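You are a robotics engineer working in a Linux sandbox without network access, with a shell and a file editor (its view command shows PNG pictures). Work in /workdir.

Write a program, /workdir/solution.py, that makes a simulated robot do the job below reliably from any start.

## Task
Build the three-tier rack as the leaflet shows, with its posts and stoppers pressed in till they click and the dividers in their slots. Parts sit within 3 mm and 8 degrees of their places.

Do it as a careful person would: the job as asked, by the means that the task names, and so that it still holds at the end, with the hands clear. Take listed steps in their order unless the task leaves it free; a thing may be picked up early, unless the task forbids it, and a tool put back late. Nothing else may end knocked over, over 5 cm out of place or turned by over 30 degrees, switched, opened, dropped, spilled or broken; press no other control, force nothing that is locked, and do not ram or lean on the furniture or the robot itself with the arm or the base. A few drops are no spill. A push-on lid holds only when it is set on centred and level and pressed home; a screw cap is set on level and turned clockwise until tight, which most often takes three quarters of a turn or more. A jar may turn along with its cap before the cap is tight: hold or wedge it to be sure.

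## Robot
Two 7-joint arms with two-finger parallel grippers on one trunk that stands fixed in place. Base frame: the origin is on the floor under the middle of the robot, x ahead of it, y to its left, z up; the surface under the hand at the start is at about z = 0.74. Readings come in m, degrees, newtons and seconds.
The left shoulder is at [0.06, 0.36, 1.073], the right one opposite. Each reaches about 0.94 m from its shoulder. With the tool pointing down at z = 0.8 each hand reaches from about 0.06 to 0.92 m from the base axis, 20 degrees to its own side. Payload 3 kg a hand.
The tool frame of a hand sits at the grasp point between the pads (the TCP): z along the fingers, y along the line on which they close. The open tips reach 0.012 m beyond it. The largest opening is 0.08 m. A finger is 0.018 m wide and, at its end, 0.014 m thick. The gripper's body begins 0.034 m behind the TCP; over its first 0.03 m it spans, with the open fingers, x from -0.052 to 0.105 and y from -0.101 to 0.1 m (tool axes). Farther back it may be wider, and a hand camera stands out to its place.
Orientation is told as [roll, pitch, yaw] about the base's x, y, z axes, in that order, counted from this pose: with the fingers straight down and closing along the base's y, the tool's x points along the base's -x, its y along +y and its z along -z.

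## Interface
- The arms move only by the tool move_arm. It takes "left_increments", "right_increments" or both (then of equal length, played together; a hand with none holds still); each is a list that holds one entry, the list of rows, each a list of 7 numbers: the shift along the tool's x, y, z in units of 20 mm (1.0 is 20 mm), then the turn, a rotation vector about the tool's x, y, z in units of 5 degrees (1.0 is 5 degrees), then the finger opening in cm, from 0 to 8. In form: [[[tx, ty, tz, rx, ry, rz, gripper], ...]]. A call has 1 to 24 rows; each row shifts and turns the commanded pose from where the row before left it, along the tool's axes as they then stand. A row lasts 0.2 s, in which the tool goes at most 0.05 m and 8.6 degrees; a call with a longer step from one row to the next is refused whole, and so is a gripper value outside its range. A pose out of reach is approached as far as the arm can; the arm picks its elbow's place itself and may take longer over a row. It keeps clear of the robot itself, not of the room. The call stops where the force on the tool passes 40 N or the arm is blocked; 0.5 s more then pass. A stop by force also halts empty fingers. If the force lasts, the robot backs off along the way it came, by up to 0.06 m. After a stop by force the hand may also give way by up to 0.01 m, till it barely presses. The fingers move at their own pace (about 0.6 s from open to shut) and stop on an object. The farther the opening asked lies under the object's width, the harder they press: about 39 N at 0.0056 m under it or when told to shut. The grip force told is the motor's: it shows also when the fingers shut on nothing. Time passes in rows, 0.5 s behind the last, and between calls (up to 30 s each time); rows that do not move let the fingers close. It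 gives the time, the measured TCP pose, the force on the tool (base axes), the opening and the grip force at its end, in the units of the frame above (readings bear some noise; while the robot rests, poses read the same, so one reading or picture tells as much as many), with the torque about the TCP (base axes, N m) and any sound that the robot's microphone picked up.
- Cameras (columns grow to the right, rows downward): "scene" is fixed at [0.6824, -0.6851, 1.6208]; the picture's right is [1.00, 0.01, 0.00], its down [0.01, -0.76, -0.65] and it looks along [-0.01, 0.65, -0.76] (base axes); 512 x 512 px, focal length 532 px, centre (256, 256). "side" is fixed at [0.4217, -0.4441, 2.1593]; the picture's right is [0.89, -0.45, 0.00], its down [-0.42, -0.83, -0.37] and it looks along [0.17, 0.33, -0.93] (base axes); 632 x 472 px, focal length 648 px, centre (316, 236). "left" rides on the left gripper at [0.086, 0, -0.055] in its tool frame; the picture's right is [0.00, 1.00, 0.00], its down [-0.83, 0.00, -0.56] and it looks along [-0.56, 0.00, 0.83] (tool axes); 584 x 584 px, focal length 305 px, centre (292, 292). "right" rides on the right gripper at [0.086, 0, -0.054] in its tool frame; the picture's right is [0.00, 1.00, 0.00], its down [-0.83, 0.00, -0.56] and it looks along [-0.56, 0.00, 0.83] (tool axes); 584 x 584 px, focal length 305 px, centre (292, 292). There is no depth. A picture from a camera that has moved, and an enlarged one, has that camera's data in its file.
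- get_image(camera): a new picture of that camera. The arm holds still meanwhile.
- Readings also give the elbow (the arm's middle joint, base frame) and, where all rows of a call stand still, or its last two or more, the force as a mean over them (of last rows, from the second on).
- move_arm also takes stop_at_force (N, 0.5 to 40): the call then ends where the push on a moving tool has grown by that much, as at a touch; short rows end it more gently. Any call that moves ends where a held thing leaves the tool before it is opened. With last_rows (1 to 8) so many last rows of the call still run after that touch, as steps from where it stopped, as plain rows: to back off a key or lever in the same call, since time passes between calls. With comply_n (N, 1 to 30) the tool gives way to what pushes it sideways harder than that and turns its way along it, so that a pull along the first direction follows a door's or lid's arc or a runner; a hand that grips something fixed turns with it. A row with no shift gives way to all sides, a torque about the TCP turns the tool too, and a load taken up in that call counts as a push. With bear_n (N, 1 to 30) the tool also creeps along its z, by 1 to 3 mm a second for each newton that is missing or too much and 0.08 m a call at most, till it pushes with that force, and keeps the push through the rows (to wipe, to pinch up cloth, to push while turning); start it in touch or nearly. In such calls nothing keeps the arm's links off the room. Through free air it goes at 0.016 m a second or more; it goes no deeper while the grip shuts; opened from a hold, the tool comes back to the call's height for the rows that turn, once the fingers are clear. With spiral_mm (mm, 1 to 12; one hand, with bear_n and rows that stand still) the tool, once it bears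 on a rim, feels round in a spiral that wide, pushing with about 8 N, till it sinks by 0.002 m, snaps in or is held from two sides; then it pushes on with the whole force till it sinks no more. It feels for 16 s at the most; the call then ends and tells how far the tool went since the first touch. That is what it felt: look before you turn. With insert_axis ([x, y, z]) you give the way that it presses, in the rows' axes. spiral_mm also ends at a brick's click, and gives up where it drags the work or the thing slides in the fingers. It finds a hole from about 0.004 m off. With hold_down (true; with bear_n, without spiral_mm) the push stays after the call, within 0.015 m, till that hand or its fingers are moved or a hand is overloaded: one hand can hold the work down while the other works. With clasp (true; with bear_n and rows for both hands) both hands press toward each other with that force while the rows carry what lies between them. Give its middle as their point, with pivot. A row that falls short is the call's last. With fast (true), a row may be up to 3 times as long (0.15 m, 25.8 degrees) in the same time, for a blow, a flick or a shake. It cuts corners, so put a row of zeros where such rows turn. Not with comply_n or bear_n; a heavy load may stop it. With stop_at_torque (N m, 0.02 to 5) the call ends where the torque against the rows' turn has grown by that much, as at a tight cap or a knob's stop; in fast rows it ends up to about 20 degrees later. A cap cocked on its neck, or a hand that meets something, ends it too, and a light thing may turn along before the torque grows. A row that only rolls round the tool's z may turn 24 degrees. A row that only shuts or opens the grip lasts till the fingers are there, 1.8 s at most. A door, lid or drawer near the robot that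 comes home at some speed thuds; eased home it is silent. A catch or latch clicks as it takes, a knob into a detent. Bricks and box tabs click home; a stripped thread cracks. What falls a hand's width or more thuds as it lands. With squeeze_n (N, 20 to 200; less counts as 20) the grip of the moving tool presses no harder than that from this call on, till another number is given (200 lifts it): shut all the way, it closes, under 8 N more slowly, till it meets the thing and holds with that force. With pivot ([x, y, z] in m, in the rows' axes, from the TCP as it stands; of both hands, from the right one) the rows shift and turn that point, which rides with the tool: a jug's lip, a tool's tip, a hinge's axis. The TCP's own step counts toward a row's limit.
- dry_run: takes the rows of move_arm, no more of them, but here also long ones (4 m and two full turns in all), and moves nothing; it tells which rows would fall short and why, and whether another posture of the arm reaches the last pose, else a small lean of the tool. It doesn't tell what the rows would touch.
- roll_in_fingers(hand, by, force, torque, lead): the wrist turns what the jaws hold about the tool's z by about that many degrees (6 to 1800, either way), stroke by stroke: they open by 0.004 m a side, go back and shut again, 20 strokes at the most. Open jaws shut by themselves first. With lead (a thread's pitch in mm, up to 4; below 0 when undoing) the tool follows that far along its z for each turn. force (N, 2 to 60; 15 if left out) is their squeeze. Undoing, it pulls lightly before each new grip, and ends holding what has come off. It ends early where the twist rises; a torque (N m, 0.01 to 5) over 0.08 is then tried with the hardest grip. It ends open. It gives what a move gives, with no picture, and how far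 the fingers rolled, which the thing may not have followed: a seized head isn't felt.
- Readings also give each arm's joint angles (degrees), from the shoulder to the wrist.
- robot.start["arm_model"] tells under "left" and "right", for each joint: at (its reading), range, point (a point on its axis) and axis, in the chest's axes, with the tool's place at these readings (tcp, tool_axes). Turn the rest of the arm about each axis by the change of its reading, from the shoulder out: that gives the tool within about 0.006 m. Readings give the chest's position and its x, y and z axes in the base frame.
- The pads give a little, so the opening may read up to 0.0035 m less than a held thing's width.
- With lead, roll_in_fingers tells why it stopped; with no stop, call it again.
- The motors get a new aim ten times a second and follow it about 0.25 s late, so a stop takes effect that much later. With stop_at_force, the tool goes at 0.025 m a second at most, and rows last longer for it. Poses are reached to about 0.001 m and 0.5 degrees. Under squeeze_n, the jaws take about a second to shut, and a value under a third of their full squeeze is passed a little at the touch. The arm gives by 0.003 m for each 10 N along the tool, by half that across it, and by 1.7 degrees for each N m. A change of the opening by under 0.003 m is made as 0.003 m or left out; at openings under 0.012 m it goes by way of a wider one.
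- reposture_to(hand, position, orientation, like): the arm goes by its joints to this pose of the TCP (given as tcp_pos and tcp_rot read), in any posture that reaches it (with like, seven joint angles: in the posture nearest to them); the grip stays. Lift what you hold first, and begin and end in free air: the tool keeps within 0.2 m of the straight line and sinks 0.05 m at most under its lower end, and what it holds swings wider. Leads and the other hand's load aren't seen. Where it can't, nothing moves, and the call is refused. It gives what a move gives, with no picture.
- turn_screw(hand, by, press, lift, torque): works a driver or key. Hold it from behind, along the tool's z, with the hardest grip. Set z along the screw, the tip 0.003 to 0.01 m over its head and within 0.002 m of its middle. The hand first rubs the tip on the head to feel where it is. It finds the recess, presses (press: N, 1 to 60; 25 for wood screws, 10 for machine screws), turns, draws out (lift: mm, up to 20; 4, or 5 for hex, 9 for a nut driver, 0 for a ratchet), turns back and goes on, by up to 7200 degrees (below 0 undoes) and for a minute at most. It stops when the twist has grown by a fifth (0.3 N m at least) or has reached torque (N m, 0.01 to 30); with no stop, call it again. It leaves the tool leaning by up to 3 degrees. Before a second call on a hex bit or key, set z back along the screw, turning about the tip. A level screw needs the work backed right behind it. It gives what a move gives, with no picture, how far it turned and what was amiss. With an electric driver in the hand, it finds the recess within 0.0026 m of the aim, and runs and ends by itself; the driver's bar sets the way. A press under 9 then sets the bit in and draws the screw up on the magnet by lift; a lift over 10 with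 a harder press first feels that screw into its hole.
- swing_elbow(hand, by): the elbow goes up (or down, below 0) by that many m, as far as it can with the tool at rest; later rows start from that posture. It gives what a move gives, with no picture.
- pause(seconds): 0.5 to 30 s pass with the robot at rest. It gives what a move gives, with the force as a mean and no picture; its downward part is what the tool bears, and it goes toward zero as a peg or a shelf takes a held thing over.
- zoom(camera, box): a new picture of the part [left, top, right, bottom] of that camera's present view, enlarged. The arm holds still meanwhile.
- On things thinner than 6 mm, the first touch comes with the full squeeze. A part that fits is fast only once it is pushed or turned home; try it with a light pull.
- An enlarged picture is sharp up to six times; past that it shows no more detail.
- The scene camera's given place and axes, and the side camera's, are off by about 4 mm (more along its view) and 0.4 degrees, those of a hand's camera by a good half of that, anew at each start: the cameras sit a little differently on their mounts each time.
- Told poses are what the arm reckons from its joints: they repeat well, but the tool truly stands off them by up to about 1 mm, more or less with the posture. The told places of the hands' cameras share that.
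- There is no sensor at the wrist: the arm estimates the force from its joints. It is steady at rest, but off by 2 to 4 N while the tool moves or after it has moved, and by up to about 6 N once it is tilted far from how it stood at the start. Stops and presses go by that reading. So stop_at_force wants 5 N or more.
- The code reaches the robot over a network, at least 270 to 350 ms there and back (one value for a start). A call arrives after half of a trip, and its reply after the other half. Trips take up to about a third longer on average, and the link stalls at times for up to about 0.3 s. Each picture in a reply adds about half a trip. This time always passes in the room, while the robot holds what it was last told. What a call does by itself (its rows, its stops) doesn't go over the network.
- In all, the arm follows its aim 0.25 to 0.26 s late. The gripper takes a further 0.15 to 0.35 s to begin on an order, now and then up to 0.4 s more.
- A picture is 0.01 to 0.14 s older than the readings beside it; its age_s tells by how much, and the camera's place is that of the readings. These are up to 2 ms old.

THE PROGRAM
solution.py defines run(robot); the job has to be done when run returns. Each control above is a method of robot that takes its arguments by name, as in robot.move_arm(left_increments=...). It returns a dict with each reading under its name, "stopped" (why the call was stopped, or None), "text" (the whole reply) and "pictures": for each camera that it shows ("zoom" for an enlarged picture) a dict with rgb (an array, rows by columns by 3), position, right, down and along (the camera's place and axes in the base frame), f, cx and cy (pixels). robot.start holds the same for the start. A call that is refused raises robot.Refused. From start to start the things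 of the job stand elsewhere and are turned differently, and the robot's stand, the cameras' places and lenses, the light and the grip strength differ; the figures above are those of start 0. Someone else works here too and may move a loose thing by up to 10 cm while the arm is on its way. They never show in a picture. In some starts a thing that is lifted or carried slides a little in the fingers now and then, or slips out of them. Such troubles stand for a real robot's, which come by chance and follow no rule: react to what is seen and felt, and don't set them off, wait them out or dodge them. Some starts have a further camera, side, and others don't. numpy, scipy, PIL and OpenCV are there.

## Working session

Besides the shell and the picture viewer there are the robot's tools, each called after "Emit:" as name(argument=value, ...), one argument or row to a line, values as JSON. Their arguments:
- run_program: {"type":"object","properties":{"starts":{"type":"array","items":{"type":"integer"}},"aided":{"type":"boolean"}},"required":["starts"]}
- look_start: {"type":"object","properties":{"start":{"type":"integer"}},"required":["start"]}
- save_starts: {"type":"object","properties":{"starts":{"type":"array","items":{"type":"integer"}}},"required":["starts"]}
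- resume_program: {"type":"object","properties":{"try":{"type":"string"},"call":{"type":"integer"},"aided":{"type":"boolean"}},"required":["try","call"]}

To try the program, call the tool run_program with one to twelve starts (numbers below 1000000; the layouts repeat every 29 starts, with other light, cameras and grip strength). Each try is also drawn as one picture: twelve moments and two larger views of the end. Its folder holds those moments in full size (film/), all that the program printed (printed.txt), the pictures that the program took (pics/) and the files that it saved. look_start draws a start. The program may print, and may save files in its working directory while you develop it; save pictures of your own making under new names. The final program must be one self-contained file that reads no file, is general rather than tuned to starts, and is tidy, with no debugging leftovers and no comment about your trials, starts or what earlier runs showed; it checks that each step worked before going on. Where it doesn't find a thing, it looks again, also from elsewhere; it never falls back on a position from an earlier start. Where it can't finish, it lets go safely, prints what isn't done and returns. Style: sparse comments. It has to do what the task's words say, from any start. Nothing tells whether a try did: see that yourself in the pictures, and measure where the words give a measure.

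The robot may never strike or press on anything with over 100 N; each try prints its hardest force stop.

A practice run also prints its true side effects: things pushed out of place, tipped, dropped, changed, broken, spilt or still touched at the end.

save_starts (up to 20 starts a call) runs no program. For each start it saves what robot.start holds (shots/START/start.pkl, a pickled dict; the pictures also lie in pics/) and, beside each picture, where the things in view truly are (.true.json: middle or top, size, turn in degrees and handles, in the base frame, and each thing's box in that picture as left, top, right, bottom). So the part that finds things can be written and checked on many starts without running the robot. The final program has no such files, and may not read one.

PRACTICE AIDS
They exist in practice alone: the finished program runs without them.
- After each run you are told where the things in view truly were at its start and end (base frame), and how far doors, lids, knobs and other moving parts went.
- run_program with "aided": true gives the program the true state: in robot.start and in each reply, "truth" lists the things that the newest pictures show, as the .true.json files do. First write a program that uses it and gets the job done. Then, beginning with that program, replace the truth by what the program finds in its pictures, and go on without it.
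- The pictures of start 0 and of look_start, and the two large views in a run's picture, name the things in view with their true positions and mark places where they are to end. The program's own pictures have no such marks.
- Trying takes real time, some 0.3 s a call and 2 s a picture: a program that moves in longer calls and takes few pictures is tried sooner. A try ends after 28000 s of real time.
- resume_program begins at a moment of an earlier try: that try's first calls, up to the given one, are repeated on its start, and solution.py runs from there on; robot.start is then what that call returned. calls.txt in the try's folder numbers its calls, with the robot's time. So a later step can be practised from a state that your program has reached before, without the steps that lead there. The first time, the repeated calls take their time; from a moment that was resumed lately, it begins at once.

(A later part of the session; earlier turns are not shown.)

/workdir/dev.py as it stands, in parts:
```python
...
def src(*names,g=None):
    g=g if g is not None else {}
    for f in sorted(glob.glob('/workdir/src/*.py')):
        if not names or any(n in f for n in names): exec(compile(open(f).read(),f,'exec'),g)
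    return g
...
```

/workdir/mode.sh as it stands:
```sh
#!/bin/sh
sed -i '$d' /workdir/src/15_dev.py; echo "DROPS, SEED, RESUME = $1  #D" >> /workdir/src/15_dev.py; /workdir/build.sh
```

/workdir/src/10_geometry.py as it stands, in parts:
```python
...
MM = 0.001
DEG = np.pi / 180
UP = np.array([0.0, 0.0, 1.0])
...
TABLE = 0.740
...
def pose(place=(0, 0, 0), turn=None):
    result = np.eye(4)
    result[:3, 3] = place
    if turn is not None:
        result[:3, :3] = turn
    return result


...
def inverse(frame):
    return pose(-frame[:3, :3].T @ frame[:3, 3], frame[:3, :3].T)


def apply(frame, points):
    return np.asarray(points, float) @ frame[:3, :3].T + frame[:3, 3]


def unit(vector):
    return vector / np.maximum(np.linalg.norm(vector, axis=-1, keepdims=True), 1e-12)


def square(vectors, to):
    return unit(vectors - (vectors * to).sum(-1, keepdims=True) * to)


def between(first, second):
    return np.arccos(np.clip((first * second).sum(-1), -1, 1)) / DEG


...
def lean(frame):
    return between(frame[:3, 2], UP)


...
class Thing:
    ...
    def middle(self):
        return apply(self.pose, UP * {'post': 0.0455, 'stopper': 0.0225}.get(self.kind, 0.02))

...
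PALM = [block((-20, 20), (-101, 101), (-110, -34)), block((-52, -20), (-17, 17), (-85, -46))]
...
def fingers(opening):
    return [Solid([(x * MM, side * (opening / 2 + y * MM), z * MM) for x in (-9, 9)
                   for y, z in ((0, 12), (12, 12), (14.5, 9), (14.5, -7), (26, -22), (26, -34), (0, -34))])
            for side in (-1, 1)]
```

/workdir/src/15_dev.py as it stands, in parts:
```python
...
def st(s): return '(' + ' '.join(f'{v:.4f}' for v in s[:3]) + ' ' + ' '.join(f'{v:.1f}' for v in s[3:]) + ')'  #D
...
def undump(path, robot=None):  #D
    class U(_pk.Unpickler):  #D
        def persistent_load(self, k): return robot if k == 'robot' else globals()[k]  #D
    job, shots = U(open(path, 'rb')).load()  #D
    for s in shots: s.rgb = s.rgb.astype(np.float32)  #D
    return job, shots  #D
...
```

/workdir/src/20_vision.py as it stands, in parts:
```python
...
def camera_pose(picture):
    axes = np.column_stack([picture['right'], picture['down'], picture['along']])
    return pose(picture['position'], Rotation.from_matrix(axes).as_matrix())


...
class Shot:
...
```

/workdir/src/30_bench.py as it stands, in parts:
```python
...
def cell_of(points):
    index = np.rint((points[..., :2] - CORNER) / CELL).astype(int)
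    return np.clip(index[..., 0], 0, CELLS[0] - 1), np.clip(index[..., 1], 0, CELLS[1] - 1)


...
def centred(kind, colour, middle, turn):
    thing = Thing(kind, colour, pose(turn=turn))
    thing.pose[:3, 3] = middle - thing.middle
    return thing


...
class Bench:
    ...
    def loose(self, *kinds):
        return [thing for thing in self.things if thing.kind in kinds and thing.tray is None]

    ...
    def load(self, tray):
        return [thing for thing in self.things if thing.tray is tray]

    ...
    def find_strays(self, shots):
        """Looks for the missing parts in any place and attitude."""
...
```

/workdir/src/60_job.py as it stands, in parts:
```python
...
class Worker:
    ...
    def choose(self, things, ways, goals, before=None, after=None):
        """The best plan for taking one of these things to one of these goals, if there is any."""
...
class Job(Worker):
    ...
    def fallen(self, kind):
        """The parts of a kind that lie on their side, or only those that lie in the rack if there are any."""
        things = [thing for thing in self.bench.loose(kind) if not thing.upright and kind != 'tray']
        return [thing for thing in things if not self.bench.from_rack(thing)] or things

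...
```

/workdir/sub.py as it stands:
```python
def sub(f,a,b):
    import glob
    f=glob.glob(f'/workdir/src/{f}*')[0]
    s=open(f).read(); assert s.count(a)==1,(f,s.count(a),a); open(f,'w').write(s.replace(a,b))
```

View /tmp/m.jpg

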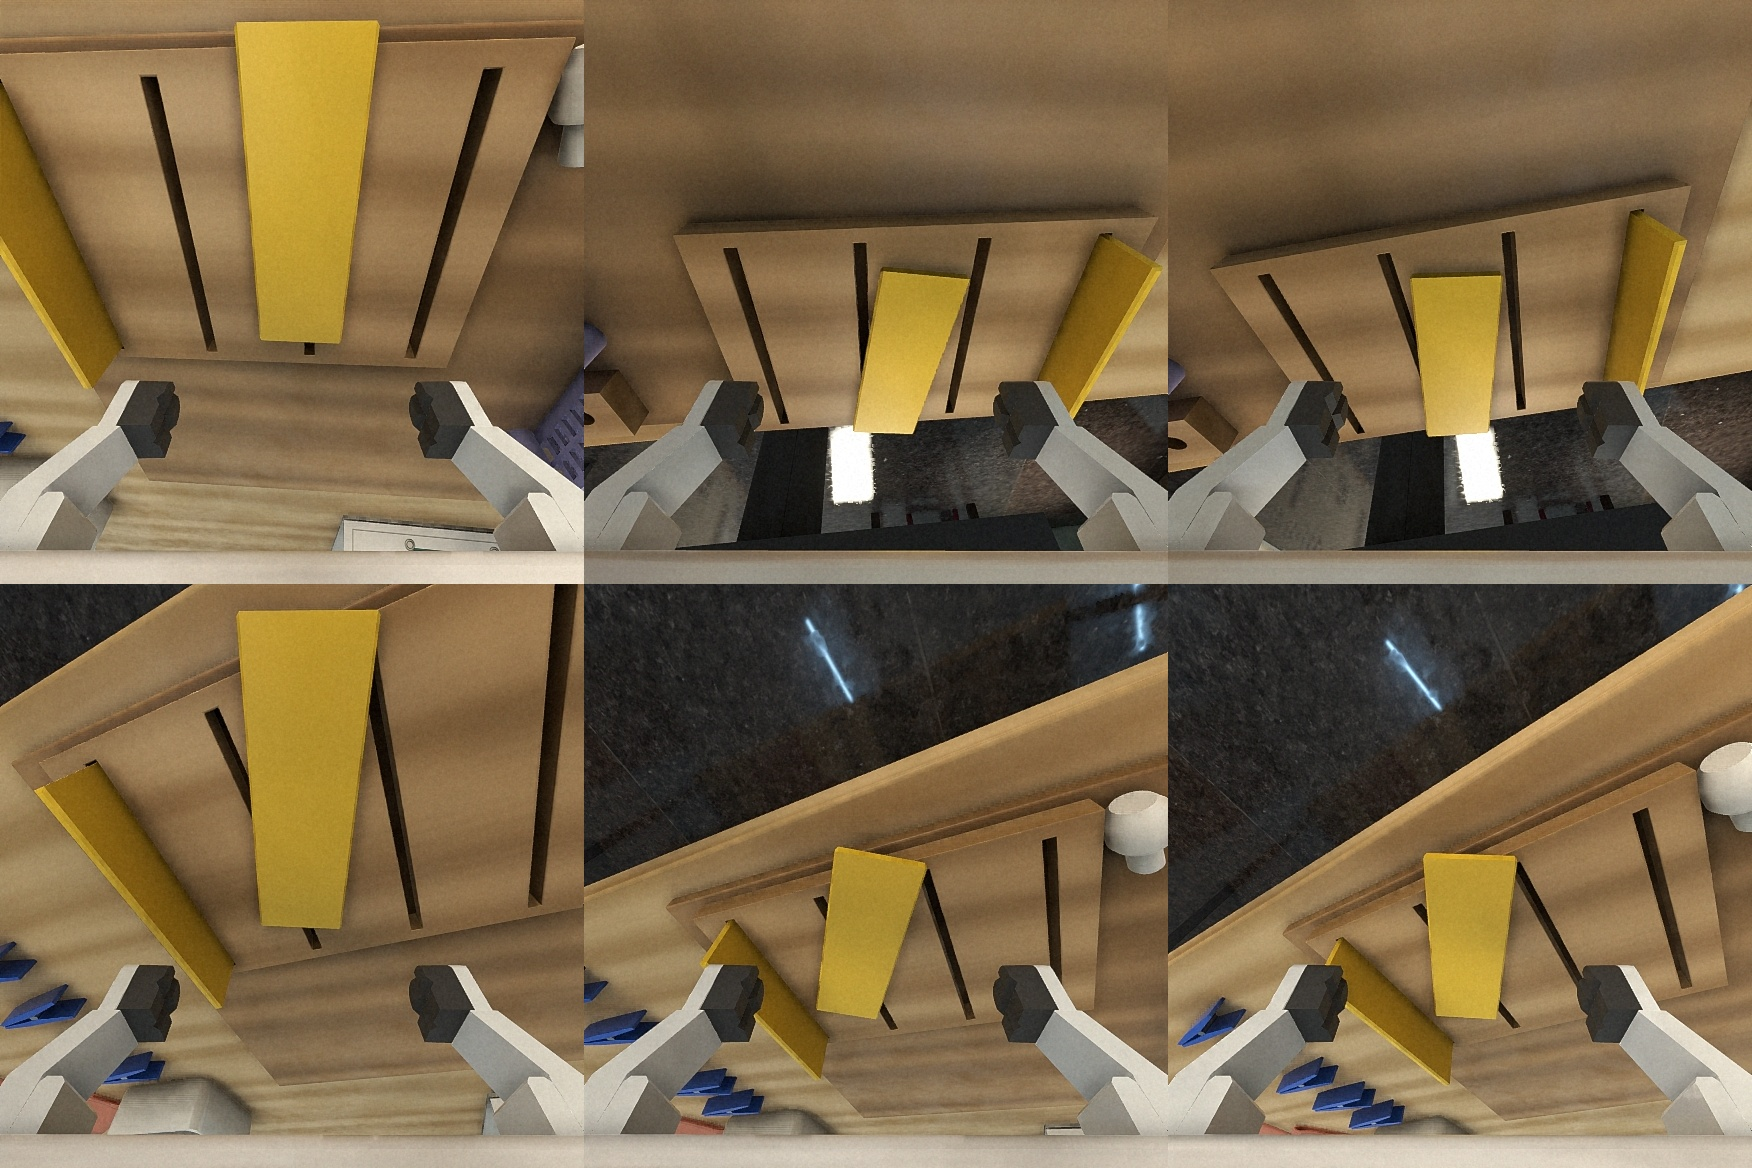

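```bash
cd /workdir && sed -n 230,428p src/30_bench.py | cut -c1-200; cat dev.py
```

```text
    def buried(self, thing, others):
        return thing.middle[2] < cv2.erode(self.heights(others), disc(0.004))[cell_of(thing.middle)] - 4 * MM

    def confirm(self, shots, thing):
        """Corrects the pose of a loose thing. Tells whether it is still there, or too hidden to say otherwise."""
        guesses, freedom = [Thing(thing.kind, thing.colour, thing.pose)], {}
        if thing.kind in RADIUS and not thing.upright:
            bearings = heading(-thing.pose[:3, 2]) + np.arange(0, 360, 60 if thing.kind == 'stopper' else 180)
            guesses += [lying(thing.kind, thing.middle, bearing, tipped) for bearing in bearings
                        for tipped in ((90, 73) if thing.kind == 'stopper' else (90,))]
            freedom = dict(rise=1, tilt=0.2)
        found, score = self.best_of(shots, guesses, thing, **freedom)
        note(f'   confirm {thing} {score:.2f} moved', mm(found.middle - thing.middle), 'lean', round(lean(found.pose)), 'turn', round(wrap(heading(found.pose[:3, 1]) - heading(thing.pose[:3, 1])), 1))
        if score > 0.45:
            self.move(thing, found.pose)
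        return score > 0.45 or sum(len(shot.outline(thing, self.scene)[0]) for shot in shots) < 30

    def stack(self, thing):
        """A thing with all that it carries."""
        return [thing] + [upper for part in self.load(thing) for upper in self.stack(part)]

    def move(self, thing, frame):
        motion = frame @ inverse(thing.pose)
        for part in self.stack(thing):
            moved = motion @ part.pose
            part.pose = pose(moved[:3, 3], Rotation.from_matrix(moved[:3, :3]).as_matrix())

    def missing(self, kind):
        return COUNTS[kind] - sum(thing.kind == kind for thing in self.things)

    def find_trays(self, shots, least=0.5):
        for colour in TRAYS:
            if self.tray(colour) is None:
                for guess in level_trays(shots, colour, BOARD):
                    self.admit(shots, [guess], least)

    def top_tier(self):
        return [part for part in self.stack(self.tray(TRAYS[0])) if part.kind == 'tray'][-1]

    def move_rack(self, tier, frame):
        base = self.tray(TRAYS[0])
        self.move(base, frame @ inverse(tier.pose) @ base.pose)

    def find_rack(self, shots):
        """Follows the rack, by its top tier, to where it stands now."""
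        base, tier = self.tray(TRAYS[0]), self.top_tier()
        former = tier.pose
        for guess in level_trays(shots, tier.colour, former[2, 3]):
            yaw = heading(former[:3, 0])
            frame = flat(*guess.pose[:3, 3], yaw + wrap(heading(guess.pose[:3, 0]) - yaw, 180))
            self.move_rack(tier, frame)
            group = Loose(self.stack(base), frame, spread((8, 8, 0), (0, 0, 8)))
            seen, share = fit(shots, self.scene, [group], (9, 5, 3, 2))[tier]
            if seen < 100 or share < 0.45:
                self.move_rack(tier, former)
        note('   rack moved', twist(inverse(former) @ tier.pose))  #D

    def free_holes(self, kind):
        """The poses in which a part of this kind could stand in its holder."""
        level = 0.0 if kind == 'divider' else HOLDER - PEG - BOARD
        holes = {'post': POST_HOLES, 'divider': DIVIDER_HOLES, 'stopper': STOPPER_HOLES}.get(kind, [])
        return [frame for frame in (self.kit.pose @ flat(x, y, level) for x, y in holes)
                if not self.taken(*frame[:2, 3], kind)]

    def find_standing(self, shots):
        if self.missing('divider'):
            image = chart(shots, 'yellow', (HOLDER + 0.005, BOARD + 0.037))
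            for x, y, yaw in peaks(image, 0.115, 0.003, 0.008, 60, 6, 0.25):
                if self.missing('divider') and not self.taken(x, y, 'divider'):
                    self.admit(shots, [Thing('divider', 'yellow', flat(x, y, BOARD, yaw))], 0.4)
        if self.missing('post'):
            image = chart(shots, 'white', (0.79, 0.805, 0.82, 0.835))
            for x, y, _ in peaks(image, 0.01, 0.01, 0.01, 1, 14, 0.25):
                if self.missing('post') and not self.taken(x, y, 'post'):
                    self.admit(shots, [Thing('post', 'white', flat(x, y, HOLDER - PEG))], 0.45)

    def taken(self, x, y, kind):
        return any(np.linalg.norm(thing.middle[:2] - (x, y)) < 0.014 for thing in self.loose(kind))

    def find_kit(self):
        """Places the board, the holders and the strip by the posts and dividers that stand in them."""
        seen = [np.array([thing.middle[:2] for thing in self.loose(kind)]) for kind in ('post', 'divider')]
        if not all(len(points) for points in seen):
            return
        holes, points = np.array(POST_HOLES + DIVIDER_HOLES), np.vstack(seen)
        best = None
        for a, b in itertools.product(POST_HOLES, DIVIDER_HOLES):
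            yaw = heading(seen[0][0] - seen[1][0]) - heading(np.subtract(a, b))
            turn = spin(UP * yaw * DEG)[:2, :2]
            shift = seen[0][0] - turn @ a
            gaps = np.linalg.norm((holes @ turn.T + shift)[:, None] - points, axis=2).min(0)
            misfit = np.minimum(gaps, 0.02).sum()
            if best is None or misfit < best[0]:
                best = misfit, flat(*shift, BOARD, yaw)
        self.kit = Thing('tray', 'wood', best[1])
        self.kit.solids = FIXTURES

    def find_leaflet(self, shots):
        image = cv2.morphologyEx(chart(shots, 'white', (TABLE,), self.things), cv2.MORPH_CLOSE, disc(0.03))
        image[np.abs(FLOOR[..., 1] - self.kit.pose[1, 3]) > 0.38] = 0
        image[FLOOR[..., 0] < self.kit.pose[0, 3] + 0.25] = 0
        for x, y, yaw in sorted(peaks(image, 0.42, 0.04, 0.015, 60, 3, 0.1)):
            leaflet = Thing('tray', 'white', flat(x, y, TABLE, wrap(yaw - 90, 180)) @ pose((-0.022, 0, 0)))
            leaflet.solids = [LEAFLET]
            if fit(shots, self.scene + [leaflet], [resting(leaflet, 10)], (25, 12, 6, 3))[leaflet][1] > 0.2:
                self.leaflet = leaflet
                return

    def find_table(self, shots):
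        seen = (chart(shots, 'wood', (TABLE,), self.things) > 0.5) | (np.abs(self.heights([]) - BOARD) < MM)
        self.bare = cv2.morphologyEx(seen.astype(np.uint8), cv2.MORPH_CLOSE, disc(0.02))

    def find_stoppers(self, shots):
        if not self.missing('stopper'):
            return
        hidden = [thing for thing in self.scene if thing is not self.kit]
        image = np.max([chart(shots, 'white', (z,), hidden) for z in (0.752, 0.761, 0.773)], axis=0)
        local = (FLOOR - self.kit.pose[:2, 3]) @ self.kit.pose[:2, :2]
        near = (np.abs(local[..., 0] - 0.16) < 0.27) & (np.abs(local[..., 1]) < 0.45)
        spots = [(x, y) for x, y, _ in peaks(image, 0.016, 0.016, 0.012, 1, 30, 0.2) if near[cell_of(np.array([x, y]))]]
        for x, y in spots[:self.missing('stopper') + 3] * 2:
            if self.missing('stopper') and not self.taken(x, y, 'stopper'):
                levels = {self.ground(x + a, y + b) for a, b in itertools.product((-0.008, 0.008), repeat=2)}
                guesses = [lying('stopper', (x, y, level + RADIUS['stopper']), bearing)
                           for level in levels for bearing in range(0, 360, 60)]
                guesses += [Thing('stopper', 'white', hole) for hole in self.free_holes('stopper')
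                            if np.linalg.norm(hole[:2, 3] - (x, y)) < 0.02]
                self.admit(shots, guesses, 0.5, rise=3, tilt=1)
        self.doubts += [spot for spot in spots if not self.taken(*spot, 'stopper')][:3]

    def clumps(self, shots, colour):
        """Clumps of points close above the known surfaces that show this colour from all sides, the largest first."""
        top, floor = self.heights(self.things), FLOOR[::2, ::2]
        ceiling = cv2.dilate(top, np.ones((81, 81), np.uint8))[::2, ::2, None] + 0.05
        levels = np.arange(TABLE + CELL, ceiling.max(), 2 * CELL)
        local = (floor - self.kit.pose[:2, 3]) @ self.kit.pose[:2, :2]
        near = (np.abs(local[..., 0] - 0.13) < 0.27) & (np.abs(local[..., 1]) < 0.62)
        grid = near[..., None] & (levels > top[::2, ::2, None]) & (levels < ceiling)
        cells = np.argwhere(grid)
        points = np.column_stack([floor[cells[:, 0], cells[:, 1]], levels[cells[:, 2]]])
        votes = np.zeros((len(points), 5))
        for shot in shots:
            pixels, depth = shot.project(points)
            seen = np.flatnonzero(shot.within(pixels) & (depth > 0.05))
            column, row = pixels[seen].astype(int).T
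            sight = points[seen] - shot.pose[:3, 3]
            counts = np.linalg.norm(sight, axis=1) < shot.free_range(self.scene, colour)[row // 3, column // 3]
            alike = cv2.dilate(shot.likeness(colour), np.ones((3, 3), np.uint8))[row, column] > 0.4
            votes[seen] += counts[:, None] * np.column_stack([~alike, alike, alike[:, None] * unit(sight)])
            keep = votes[:, 0] <= len(shots) / 4
            cells, points, votes = cells[keep], points[keep], votes[keep]
        keep = (votes[:, 1] > 3.5 * votes[:, 0]) & (np.linalg.norm(votes[:, 2:], axis=1) < 0.98 * votes[:, 1])
        grid[:] = False
        grid[tuple(cells[keep].T)] = True
        labels = ndimage.label(ndimage.binary_dilation(grid))[0][tuple(cells[keep].T)]
        sizes = np.bincount(labels, minlength=1)
        return [points[keep][labels == k] for k in np.argsort(-sizes) if sizes[k] > 12]

    def find_missing(self, shots, spot):
        """Takes in new pictures of a spot, round which other things may have been knocked about too."""
        for thing in self.loose(*COUNTS):
            if np.linalg.norm(thing.middle[:2] - spot) < 0.15:
                if self.load(thing):
                    self.find_rack(shots[-3:])
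                elif not self.confirm(shots[-3:], thing) and thing.kind != 'tray':
                    self.things.remove(thing)
        self.doubts = []
        self.find_trays(shots)
        self.find_strays(shots)
        self.find_stoppers(shots)

    def find_strays(self, shots):
        """Looks for the missing parts in any place and attitude."""
        wanted = [('tray', colour) for colour in TRAYS if self.tray(colour) is None]
        wanted += [(kind, colour) for kind, colour in (('divider', 'yellow'), ('post', 'white'), ('stopper', 'white'))
                   if self.missing(kind)]
        for kind, colour in wanted:
            results = []
            for clump in self.clumps(shots, colour)[:1 if kind == 'tray' else 5]:
                guesses = readings(kind, colour, clump)
                guesses += [shadowed(shots, self.scene, guess) for guess in guesses if kind not in RADIUS]
                thing, _ = self.best_of(shots, guesses, rise=6, tilt=5)
                thing, score = self.best_of(shots, [thing], rise=6, tilt=5)
                if kind == 'stopper' and thing.upright:
                    # On its head it looks the same but for the peg.
                    flipped = self.best_of(shots, [lying(kind, thing.middle, 0, 180)], rise=6, tilt=1)
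                    thing, score = flipped if flipped[1] > score - 0.08 else (thing, score)
                results.append((thing, score * min(len(clump) / 100, 1)))
                note('   stray', kind, len(clump), clump.mean(0), mm(np.ptp(clump, axis=0)), f'{results[-1][1]:.2f}', thing.middle, 'lean', round(lean(thing.pose)))  #D
            floor = cv2.erode(self.heights(self.things), disc(0.004))
            for thing, score in sorted(results, key=lambda result: -result[1]):
                if thing.upright and any(part.tray and part.kind == kind
                                         and np.linalg.norm(part.middle - thing.middle) < 0.03 for part in self.things):
                    continue
                if score < 0.5 or self.buried(thing, self.things):
                    self.doubts.append(thing.middle[:2])
                elif self.missing(kind) and not self.taken(*thing.middle[:2], kind):
                    self.things.append(levelled(thing, floor) if kind == 'divider' else thing)
import json,glob,pickle,numpy as np,cv2
from PIL import Image
from vis import load,save
def src(*names,g=None):
    g=g if g is not None else {}
    for f in sorted(glob.glob('/workdir/src/*.py')):
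        if not names or any(n in f for n in names): exec(compile(open(f).read(),f,'exec'),g)
    return g
def truth(s):
    th={}
    for f in glob.glob(f'/workdir/shots/{s%29}/pics/*.true.json'):
        for t in json.load(open(f))['things']: th[(t['name'],tuple(t['centre']))]=t
    return list(th.values())
def true_things(G,s):
    out=[]
    for t in truth(s):
        c=t['centre']; n=t['name']
        if 'tray' in n: out.append(G['Thing']('tray',n.split()[0],G['flat'](c[0],c[1],c[2]-.02,t['yaw'])))
        if 'divider' in n: out.append(G['Thing']('divider','yellow',G['flat'](c[0],c[1],c[2]-.02,t['yaw']+90)))
        if 'post' in n: out.append(G['Thing']('post','white',G['flat'](c[0],c[1],c[2]-.0455)))
    return out
def mount(G,s,side):
    d=pickle.load(open(f'/workdir/shots/{s%29}/start.pkl','rb'))
    from scipy.spatial.transform import Rotation as Ro
    T=G['pose'](d[side+'_tcp_pos'],Ro.from_euler('xyz',d[side+'_tcp_rot'],degrees=True).as_matrix()@G['DOWN'])
    return G['inverse'](T)@G['camera_pose'](d['pictures'][side])
def survey_shots(G,s):
    eyes={k:G['Eye']() for k in('left','right')}; shots=[]
    for f in sorted(glob.glob(f'/workdir/runs/007_start{s}/pics/*.png')):
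        if '/000_' in f: continue
        side='left' if 'left' in f else 'right'; p=load(f)
        T=G['camera_pose'](p)@G['inverse'](mount(G,s,side))
        sh=G['Shot'](p,eyes[side],[(T,G['fingers'](0.08)+G['PALM'][:1])]); sh.name=f.split('/')[-1]; shots.append(sh)
    return eyes,shots
def overlay(sh,things,scene,span=None,scale=1):
    im=cv2.resize(np.clip(sh.rgb,0,255).astype(np.uint8),None,fx=scale,fy=scale,interpolation=cv2.INTER_CUBIC)
    for t in things:
        P,px,n=sh.outline(t,scene)
        if span: _,_,off,gr=sh.edges(t,scene,span)
        for i,q in enumerate(px):
            c=(0,255,0) if not span or np.isfinite(off[i]) else (255,0,0)
            cv2.circle(im,tuple(int(round((v*scale-.5)*8)) for v in q),6,c,-1,cv2.LINE_AA,3)
    return im
```

```bash
cd /workdir && cat > t_230.py <<'EOF'
from dev import *
G=src(); globals().update(G)
G['note']=lambda *a: print(*a)
for ks,spot in (((407,409,413),(0.65,-0.23)),((492,494,496),(0.64,-0.28)),((543,545,547),(0.63,-0.3))):
    job,_=undump('runs/047_start230/job0804.pkl'); b=job.bench
    d=min(b.loose('divider'),key=lambda t:-t.middle[1]); b.things.remove(d)
    shots=[]
    for k in ks:
        p=load(f'runs/046_start230/pics/{k}_right.png'); T=camera_pose(p)@inverse(job.right.mount)
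        shots.append(Shot(p,job.right.eye,[(T,fingers(0.08)+PALM)]))
    b.find_strays(shots)
    t=job.fallen('divider')[0]
    print(ks,t.middle,'tilt',between(t.pose[:3,1]*np.sign(t.pose[2,1]),UP))
    plan=job.choose([t],seizes,None); print('   ',plan and (st(plan.pick),plan.opening,round(plan.cost,2)))
EOF
python3 t_230.py
```

```text
   stray divider 2520 [ 0.6474 -0.2325  0.7794] [120.0, 44.0, 64.0] 0.89 [ 0.6509 -0.2305  0.763 ] lean 86
(407, 409, 413) [ 0.6509 -0.2305  0.763 ] tilt 3.8431704035632466
    ('(0.6909 -0.2324 0.7768 -3.7 -3.8 -0.1)', np.float64(0.05), np.float64(1.4))
   stray divider 2778 [ 0.6249 -0.2835  0.7801] [120.0, 92.0, 96.0] 0.88 [ 0.6317 -0.2846  0.7631] lean 94
   stray divider 165 [ 0.6555 -0.3329  0.802 ] [120.0, 20.0, 60.0] 0.88 [ 0.6317 -0.2846  0.7631] lean 94
(492, 494, 496) [ 0.6317 -0.2846  0.7631] tilt 3.81671058237172
    ('(0.5968 -0.2650 0.7768 -28.4 -3.8 -0.2)', np.float64(0.05), np.float64(1.5))
   stray divider 2796 [ 0.6221 -0.3111  0.7814] [148.0, 56.0, 96.0] 0.97 [ 0.6291 -0.3094  0.7633] lean 89
(543, 545, 547) [ 0.6291 -0.3094  0.7633] tilt 0.9049654744190204
    ('(0.5891 -0.3071 0.7748 -3.1 -0.8 -0.3)', np.float64(0.05), np.float64(1.85))
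```

```bash
cd /workdir && cat > e2.py <<'EOF'
from sub import sub
sub('30', '''    """A fallen divider laid flat, if it is nearly so and the floor under it is even."""
    under = floor[cell_of(apply(divider.pose, divider.solids[0].cloud(0.006)))]
    if between(divider.pose[:3, 1] * np.sign(divider.pose[2, 1]), UP) > 10 or np.ptp(under) > MM:
        return divider
    long = square(divider.pose[:3, 0], UP)
    middle = np.append(divider.middle[:2], under.max() + 1.9 * MM)
    return centred('divider', 'yellow', middle, np.column_stack([long, UP, np.cross(long, UP)]))
''', '''    """A fallen divider without a slight tilt across, and laid flat if most of it is over an even floor."""
    cloud, long, middle = apply(divider.pose, divider.solids[0].cloud(0.006)), divider.pose[:3, 0], divider.middle
    under = floor[cell_of(cloud)]
    level = under[under < cloud[:, 2] + 0.008].max(initial=TABLE)
    if abs(divider.pose[2, 1]) > np.cos(10 * DEG) and (np.abs(under - level) < MM).mean() > 0.55:
        long, middle = square(long, UP), np.append(middle[:2], level + 1.9 * MM)
    elif abs(lean(divider.pose) - 90) > 6:
        return divider
    across = unit(np.cross(long, UP))
    return centred('divider', 'yellow', middle, np.column_stack([long, np.cross(across, long), across]))
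''')
EOF
python3 e2.py && python3 t_230.py; grep -n -A4 'def lean\|def square\|def unit' src/10_geometry.py; ls runs/046_start237/pics | grep png | sed -n 45,75p | tr '\n' ' '; awk '$2>600 && $2<870' runs/046_start237/calls.txt | grep -n 'image\|zoom' | tr '\n' ';'
```

```text
   stray divider 2520 [ 0.6474 -0.2325  0.7794] [120.0, 44.0, 64.0] 0.89 [ 0.6509 -0.2305  0.763 ] lean 86
(407, 409, 413) [ 0.6509 -0.2305  0.7634] tilt 0.0
    ('(0.6909 -0.2331 0.7743 -3.7 0.0 -0.0)', np.float64(0.05), np.float64(0.51))
   stray divider 2778 [ 0.6249 -0.2835  0.7801] [120.0, 92.0, 96.0] 0.88 [ 0.6317 -0.2846  0.7631] lean 94
   stray divider 165 [ 0.6555 -0.3329  0.802 ] [120.0, 20.0, 60.0] 0.88 [ 0.6317 -0.2846  0.7631] lean 94
(492, 494, 496) [ 0.6317 -0.2846  0.7634] tilt 0.0
    ('(0.5966 -0.2656 0.7743 -28.4 -0.0 0.0)', np.float64(0.05), np.float64(0.58))
   stray divider 2796 [ 0.6221 -0.3111  0.7814] [148.0, 56.0, 96.0] 0.97 [ 0.6291 -0.3094  0.7633] lean 89
(543, 545, 547) [ 0.6291 -0.3094  0.7634] tilt 8.537736462515939e-07
    ('(0.5892 -0.3073 0.7743 -3.1 0.0 0.0)', np.float64(0.05), np.float64(1.56))
52:def unit(vector):
53-    return vector / np.maximum(np.linalg.norm(vector, axis=-1, keepdims=True), 1e-12)
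54-
55-
56:def square(vectors, to):
57-    return unit(vectors - (vectors * to).sum(-1, keepdims=True) * to)
58-
59-
60-def between(first, second):
--
72:def lean(frame):
73-    return between(frame[:3, 2], UP)
74-
75-
76-class Solid:
223_zoom.png 231_left.png 241_left.png 242_zoom.png 250_left.png 263_left.png 264_zoom.png 270_left.png 271_zoom.png 273_left.png 275_left.png 277_right.png 279_right.png 281_right.png 284_right.png 288_right.png 299_right.png 300_zoom.png 308_left.png 321_left.png 322_zoom.png 330_left.png 341_left.png 342_zoom.png 354_left.png 363_left.png 364_zoom.png 373_right.png 387_right.png 390_right.png 393_right.png 3:280 605.1 s get_image;4:281 605.7 s zoom;11:288 621.0 s get_image;22:299 644.3 s get_image;23:300 644.8 s zoom;34:311 667.3 s get_image;43:320 682.6 s get_image;44:321 683.1 s zoom;52:329 701.2 s get_image;66:343 731.2 s get_image;68:345 735.7 s get_image;71:348 742.0 s get_image;75:352 755.8 s get_image;85:362 775.8 s get_image;86:363 776.3 s zoom;91:368 784.7 s get_image;92:369 785.2 s zoom;94:371 789.7 s get_image;104:381 812.2 s get_image;105:382 812.7 s zoom;110:387 822.7 s get_image;111:388 823.2 s zoom;113:390 828.0 s get_image;123:400 850.6 s get_image;124:401 851.2 s zoom;129:406 861.1 s get_image;130:407 861.7 s zoom;
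```

```bash
cd /workdir && python3 - <<'EOF'
import cv2,numpy as np,glob,json
fs=[f for f in sorted(glob.glob('runs/046_start237/pics/*.png')) if 360<int(f.split('/')[-1].split('_')[0])<418]
ims=[]
for f in fs:
    im=cv2.resize(cv2.imread(f),(400,400)); cv2.putText(im,f.split('/')[-1],(4,16),0,.55,(0,255,0),2); ims.append(im)
    print(f, np.round(json.load(open(f[:-4]+'.json'))['position'],3))
while len(ims)%4: ims.append(ims[0]*0)
cv2.imwrite('/tmp/m.jpg',np.vstack([np.hstack(ims[i:i+4]) for i in range(0,len(ims),4)]))
EOF
sed -n 329,345p runs/046_start237/calls.txt | tr '\n' ';'
```

```text
runs/046_start237/pics/363_left.png [0.622 0.106 1.04 ]
runs/046_start237/pics/364_zoom.png [ 0.515 -0.23   1.025]
runs/046_start237/pics/373_right.png [ 0.717 -0.422  0.894]
runs/046_start237/pics/387_right.png [ 0.573 -0.069  1.085]
runs/046_start237/pics/390_right.png [ 0.736 -0.17   1.109]
runs/046_start237/pics/393_right.png [ 0.721 -0.066  1.149]
runs/046_start237/pics/397_right.png [ 0.645 -0.201  0.902]
runs/046_start237/pics/408_right.png [ 0.661 -0.105  1.058]
runs/046_start237/pics/409_zoom.png [0.582 0.217 1.121]
runs/046_start237/pics/414_right.png [ 0.661 -0.104  1.069]
runs/046_start237/pics/415_zoom.png [0.582 0.217 1.121]
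runs/046_start237/pics/417_right.png [ 0.529 -0.363  0.881]
329 701.2 s get_image;330 703.2 s move_arm;331 704.5 s move_arm;332 705.5 s move_arm;333 708.5 s move_arm;334 709.9 s move_arm;335 711.5 s move_arm;336 715.4 s move_arm;337 717.4 s reposture_to;338 721.7 s move_arm;339 723.1 s move_arm;340 725.0 s move_arm;341 729.2 s move_arm;342 730.9 s reposture_to;343 731.2 s get_image;344 735.4 s move_arm;345 735.7 s get_image;
```

View /tmp/m.jpg

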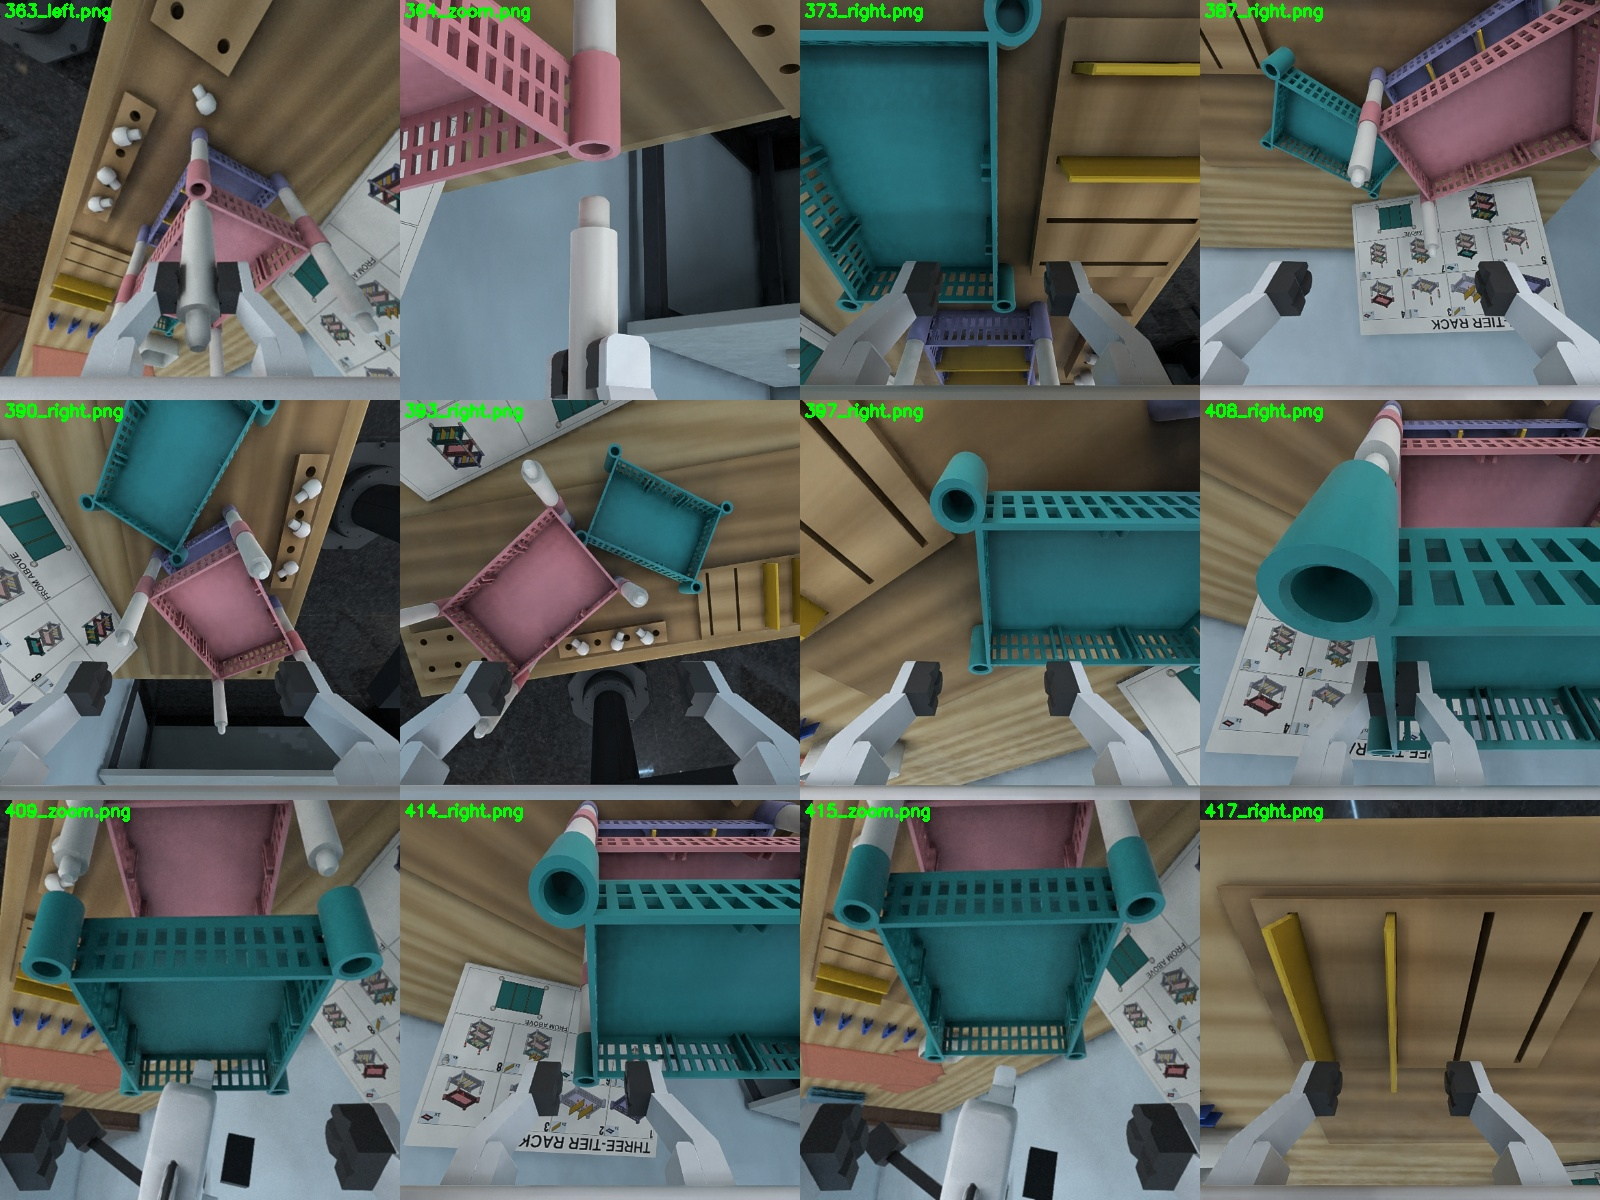

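```bash
cd /workdir && ./mode.sh "{'divider': 0.5, 'most': 2}, 3, ''" && grep -n '^DROPS' solution.py
```

```text
2487 solution.py
231:DROPS, SEED, RESUME = {'divider': 0.5, 'most': 2}, 3, ''  #D
```

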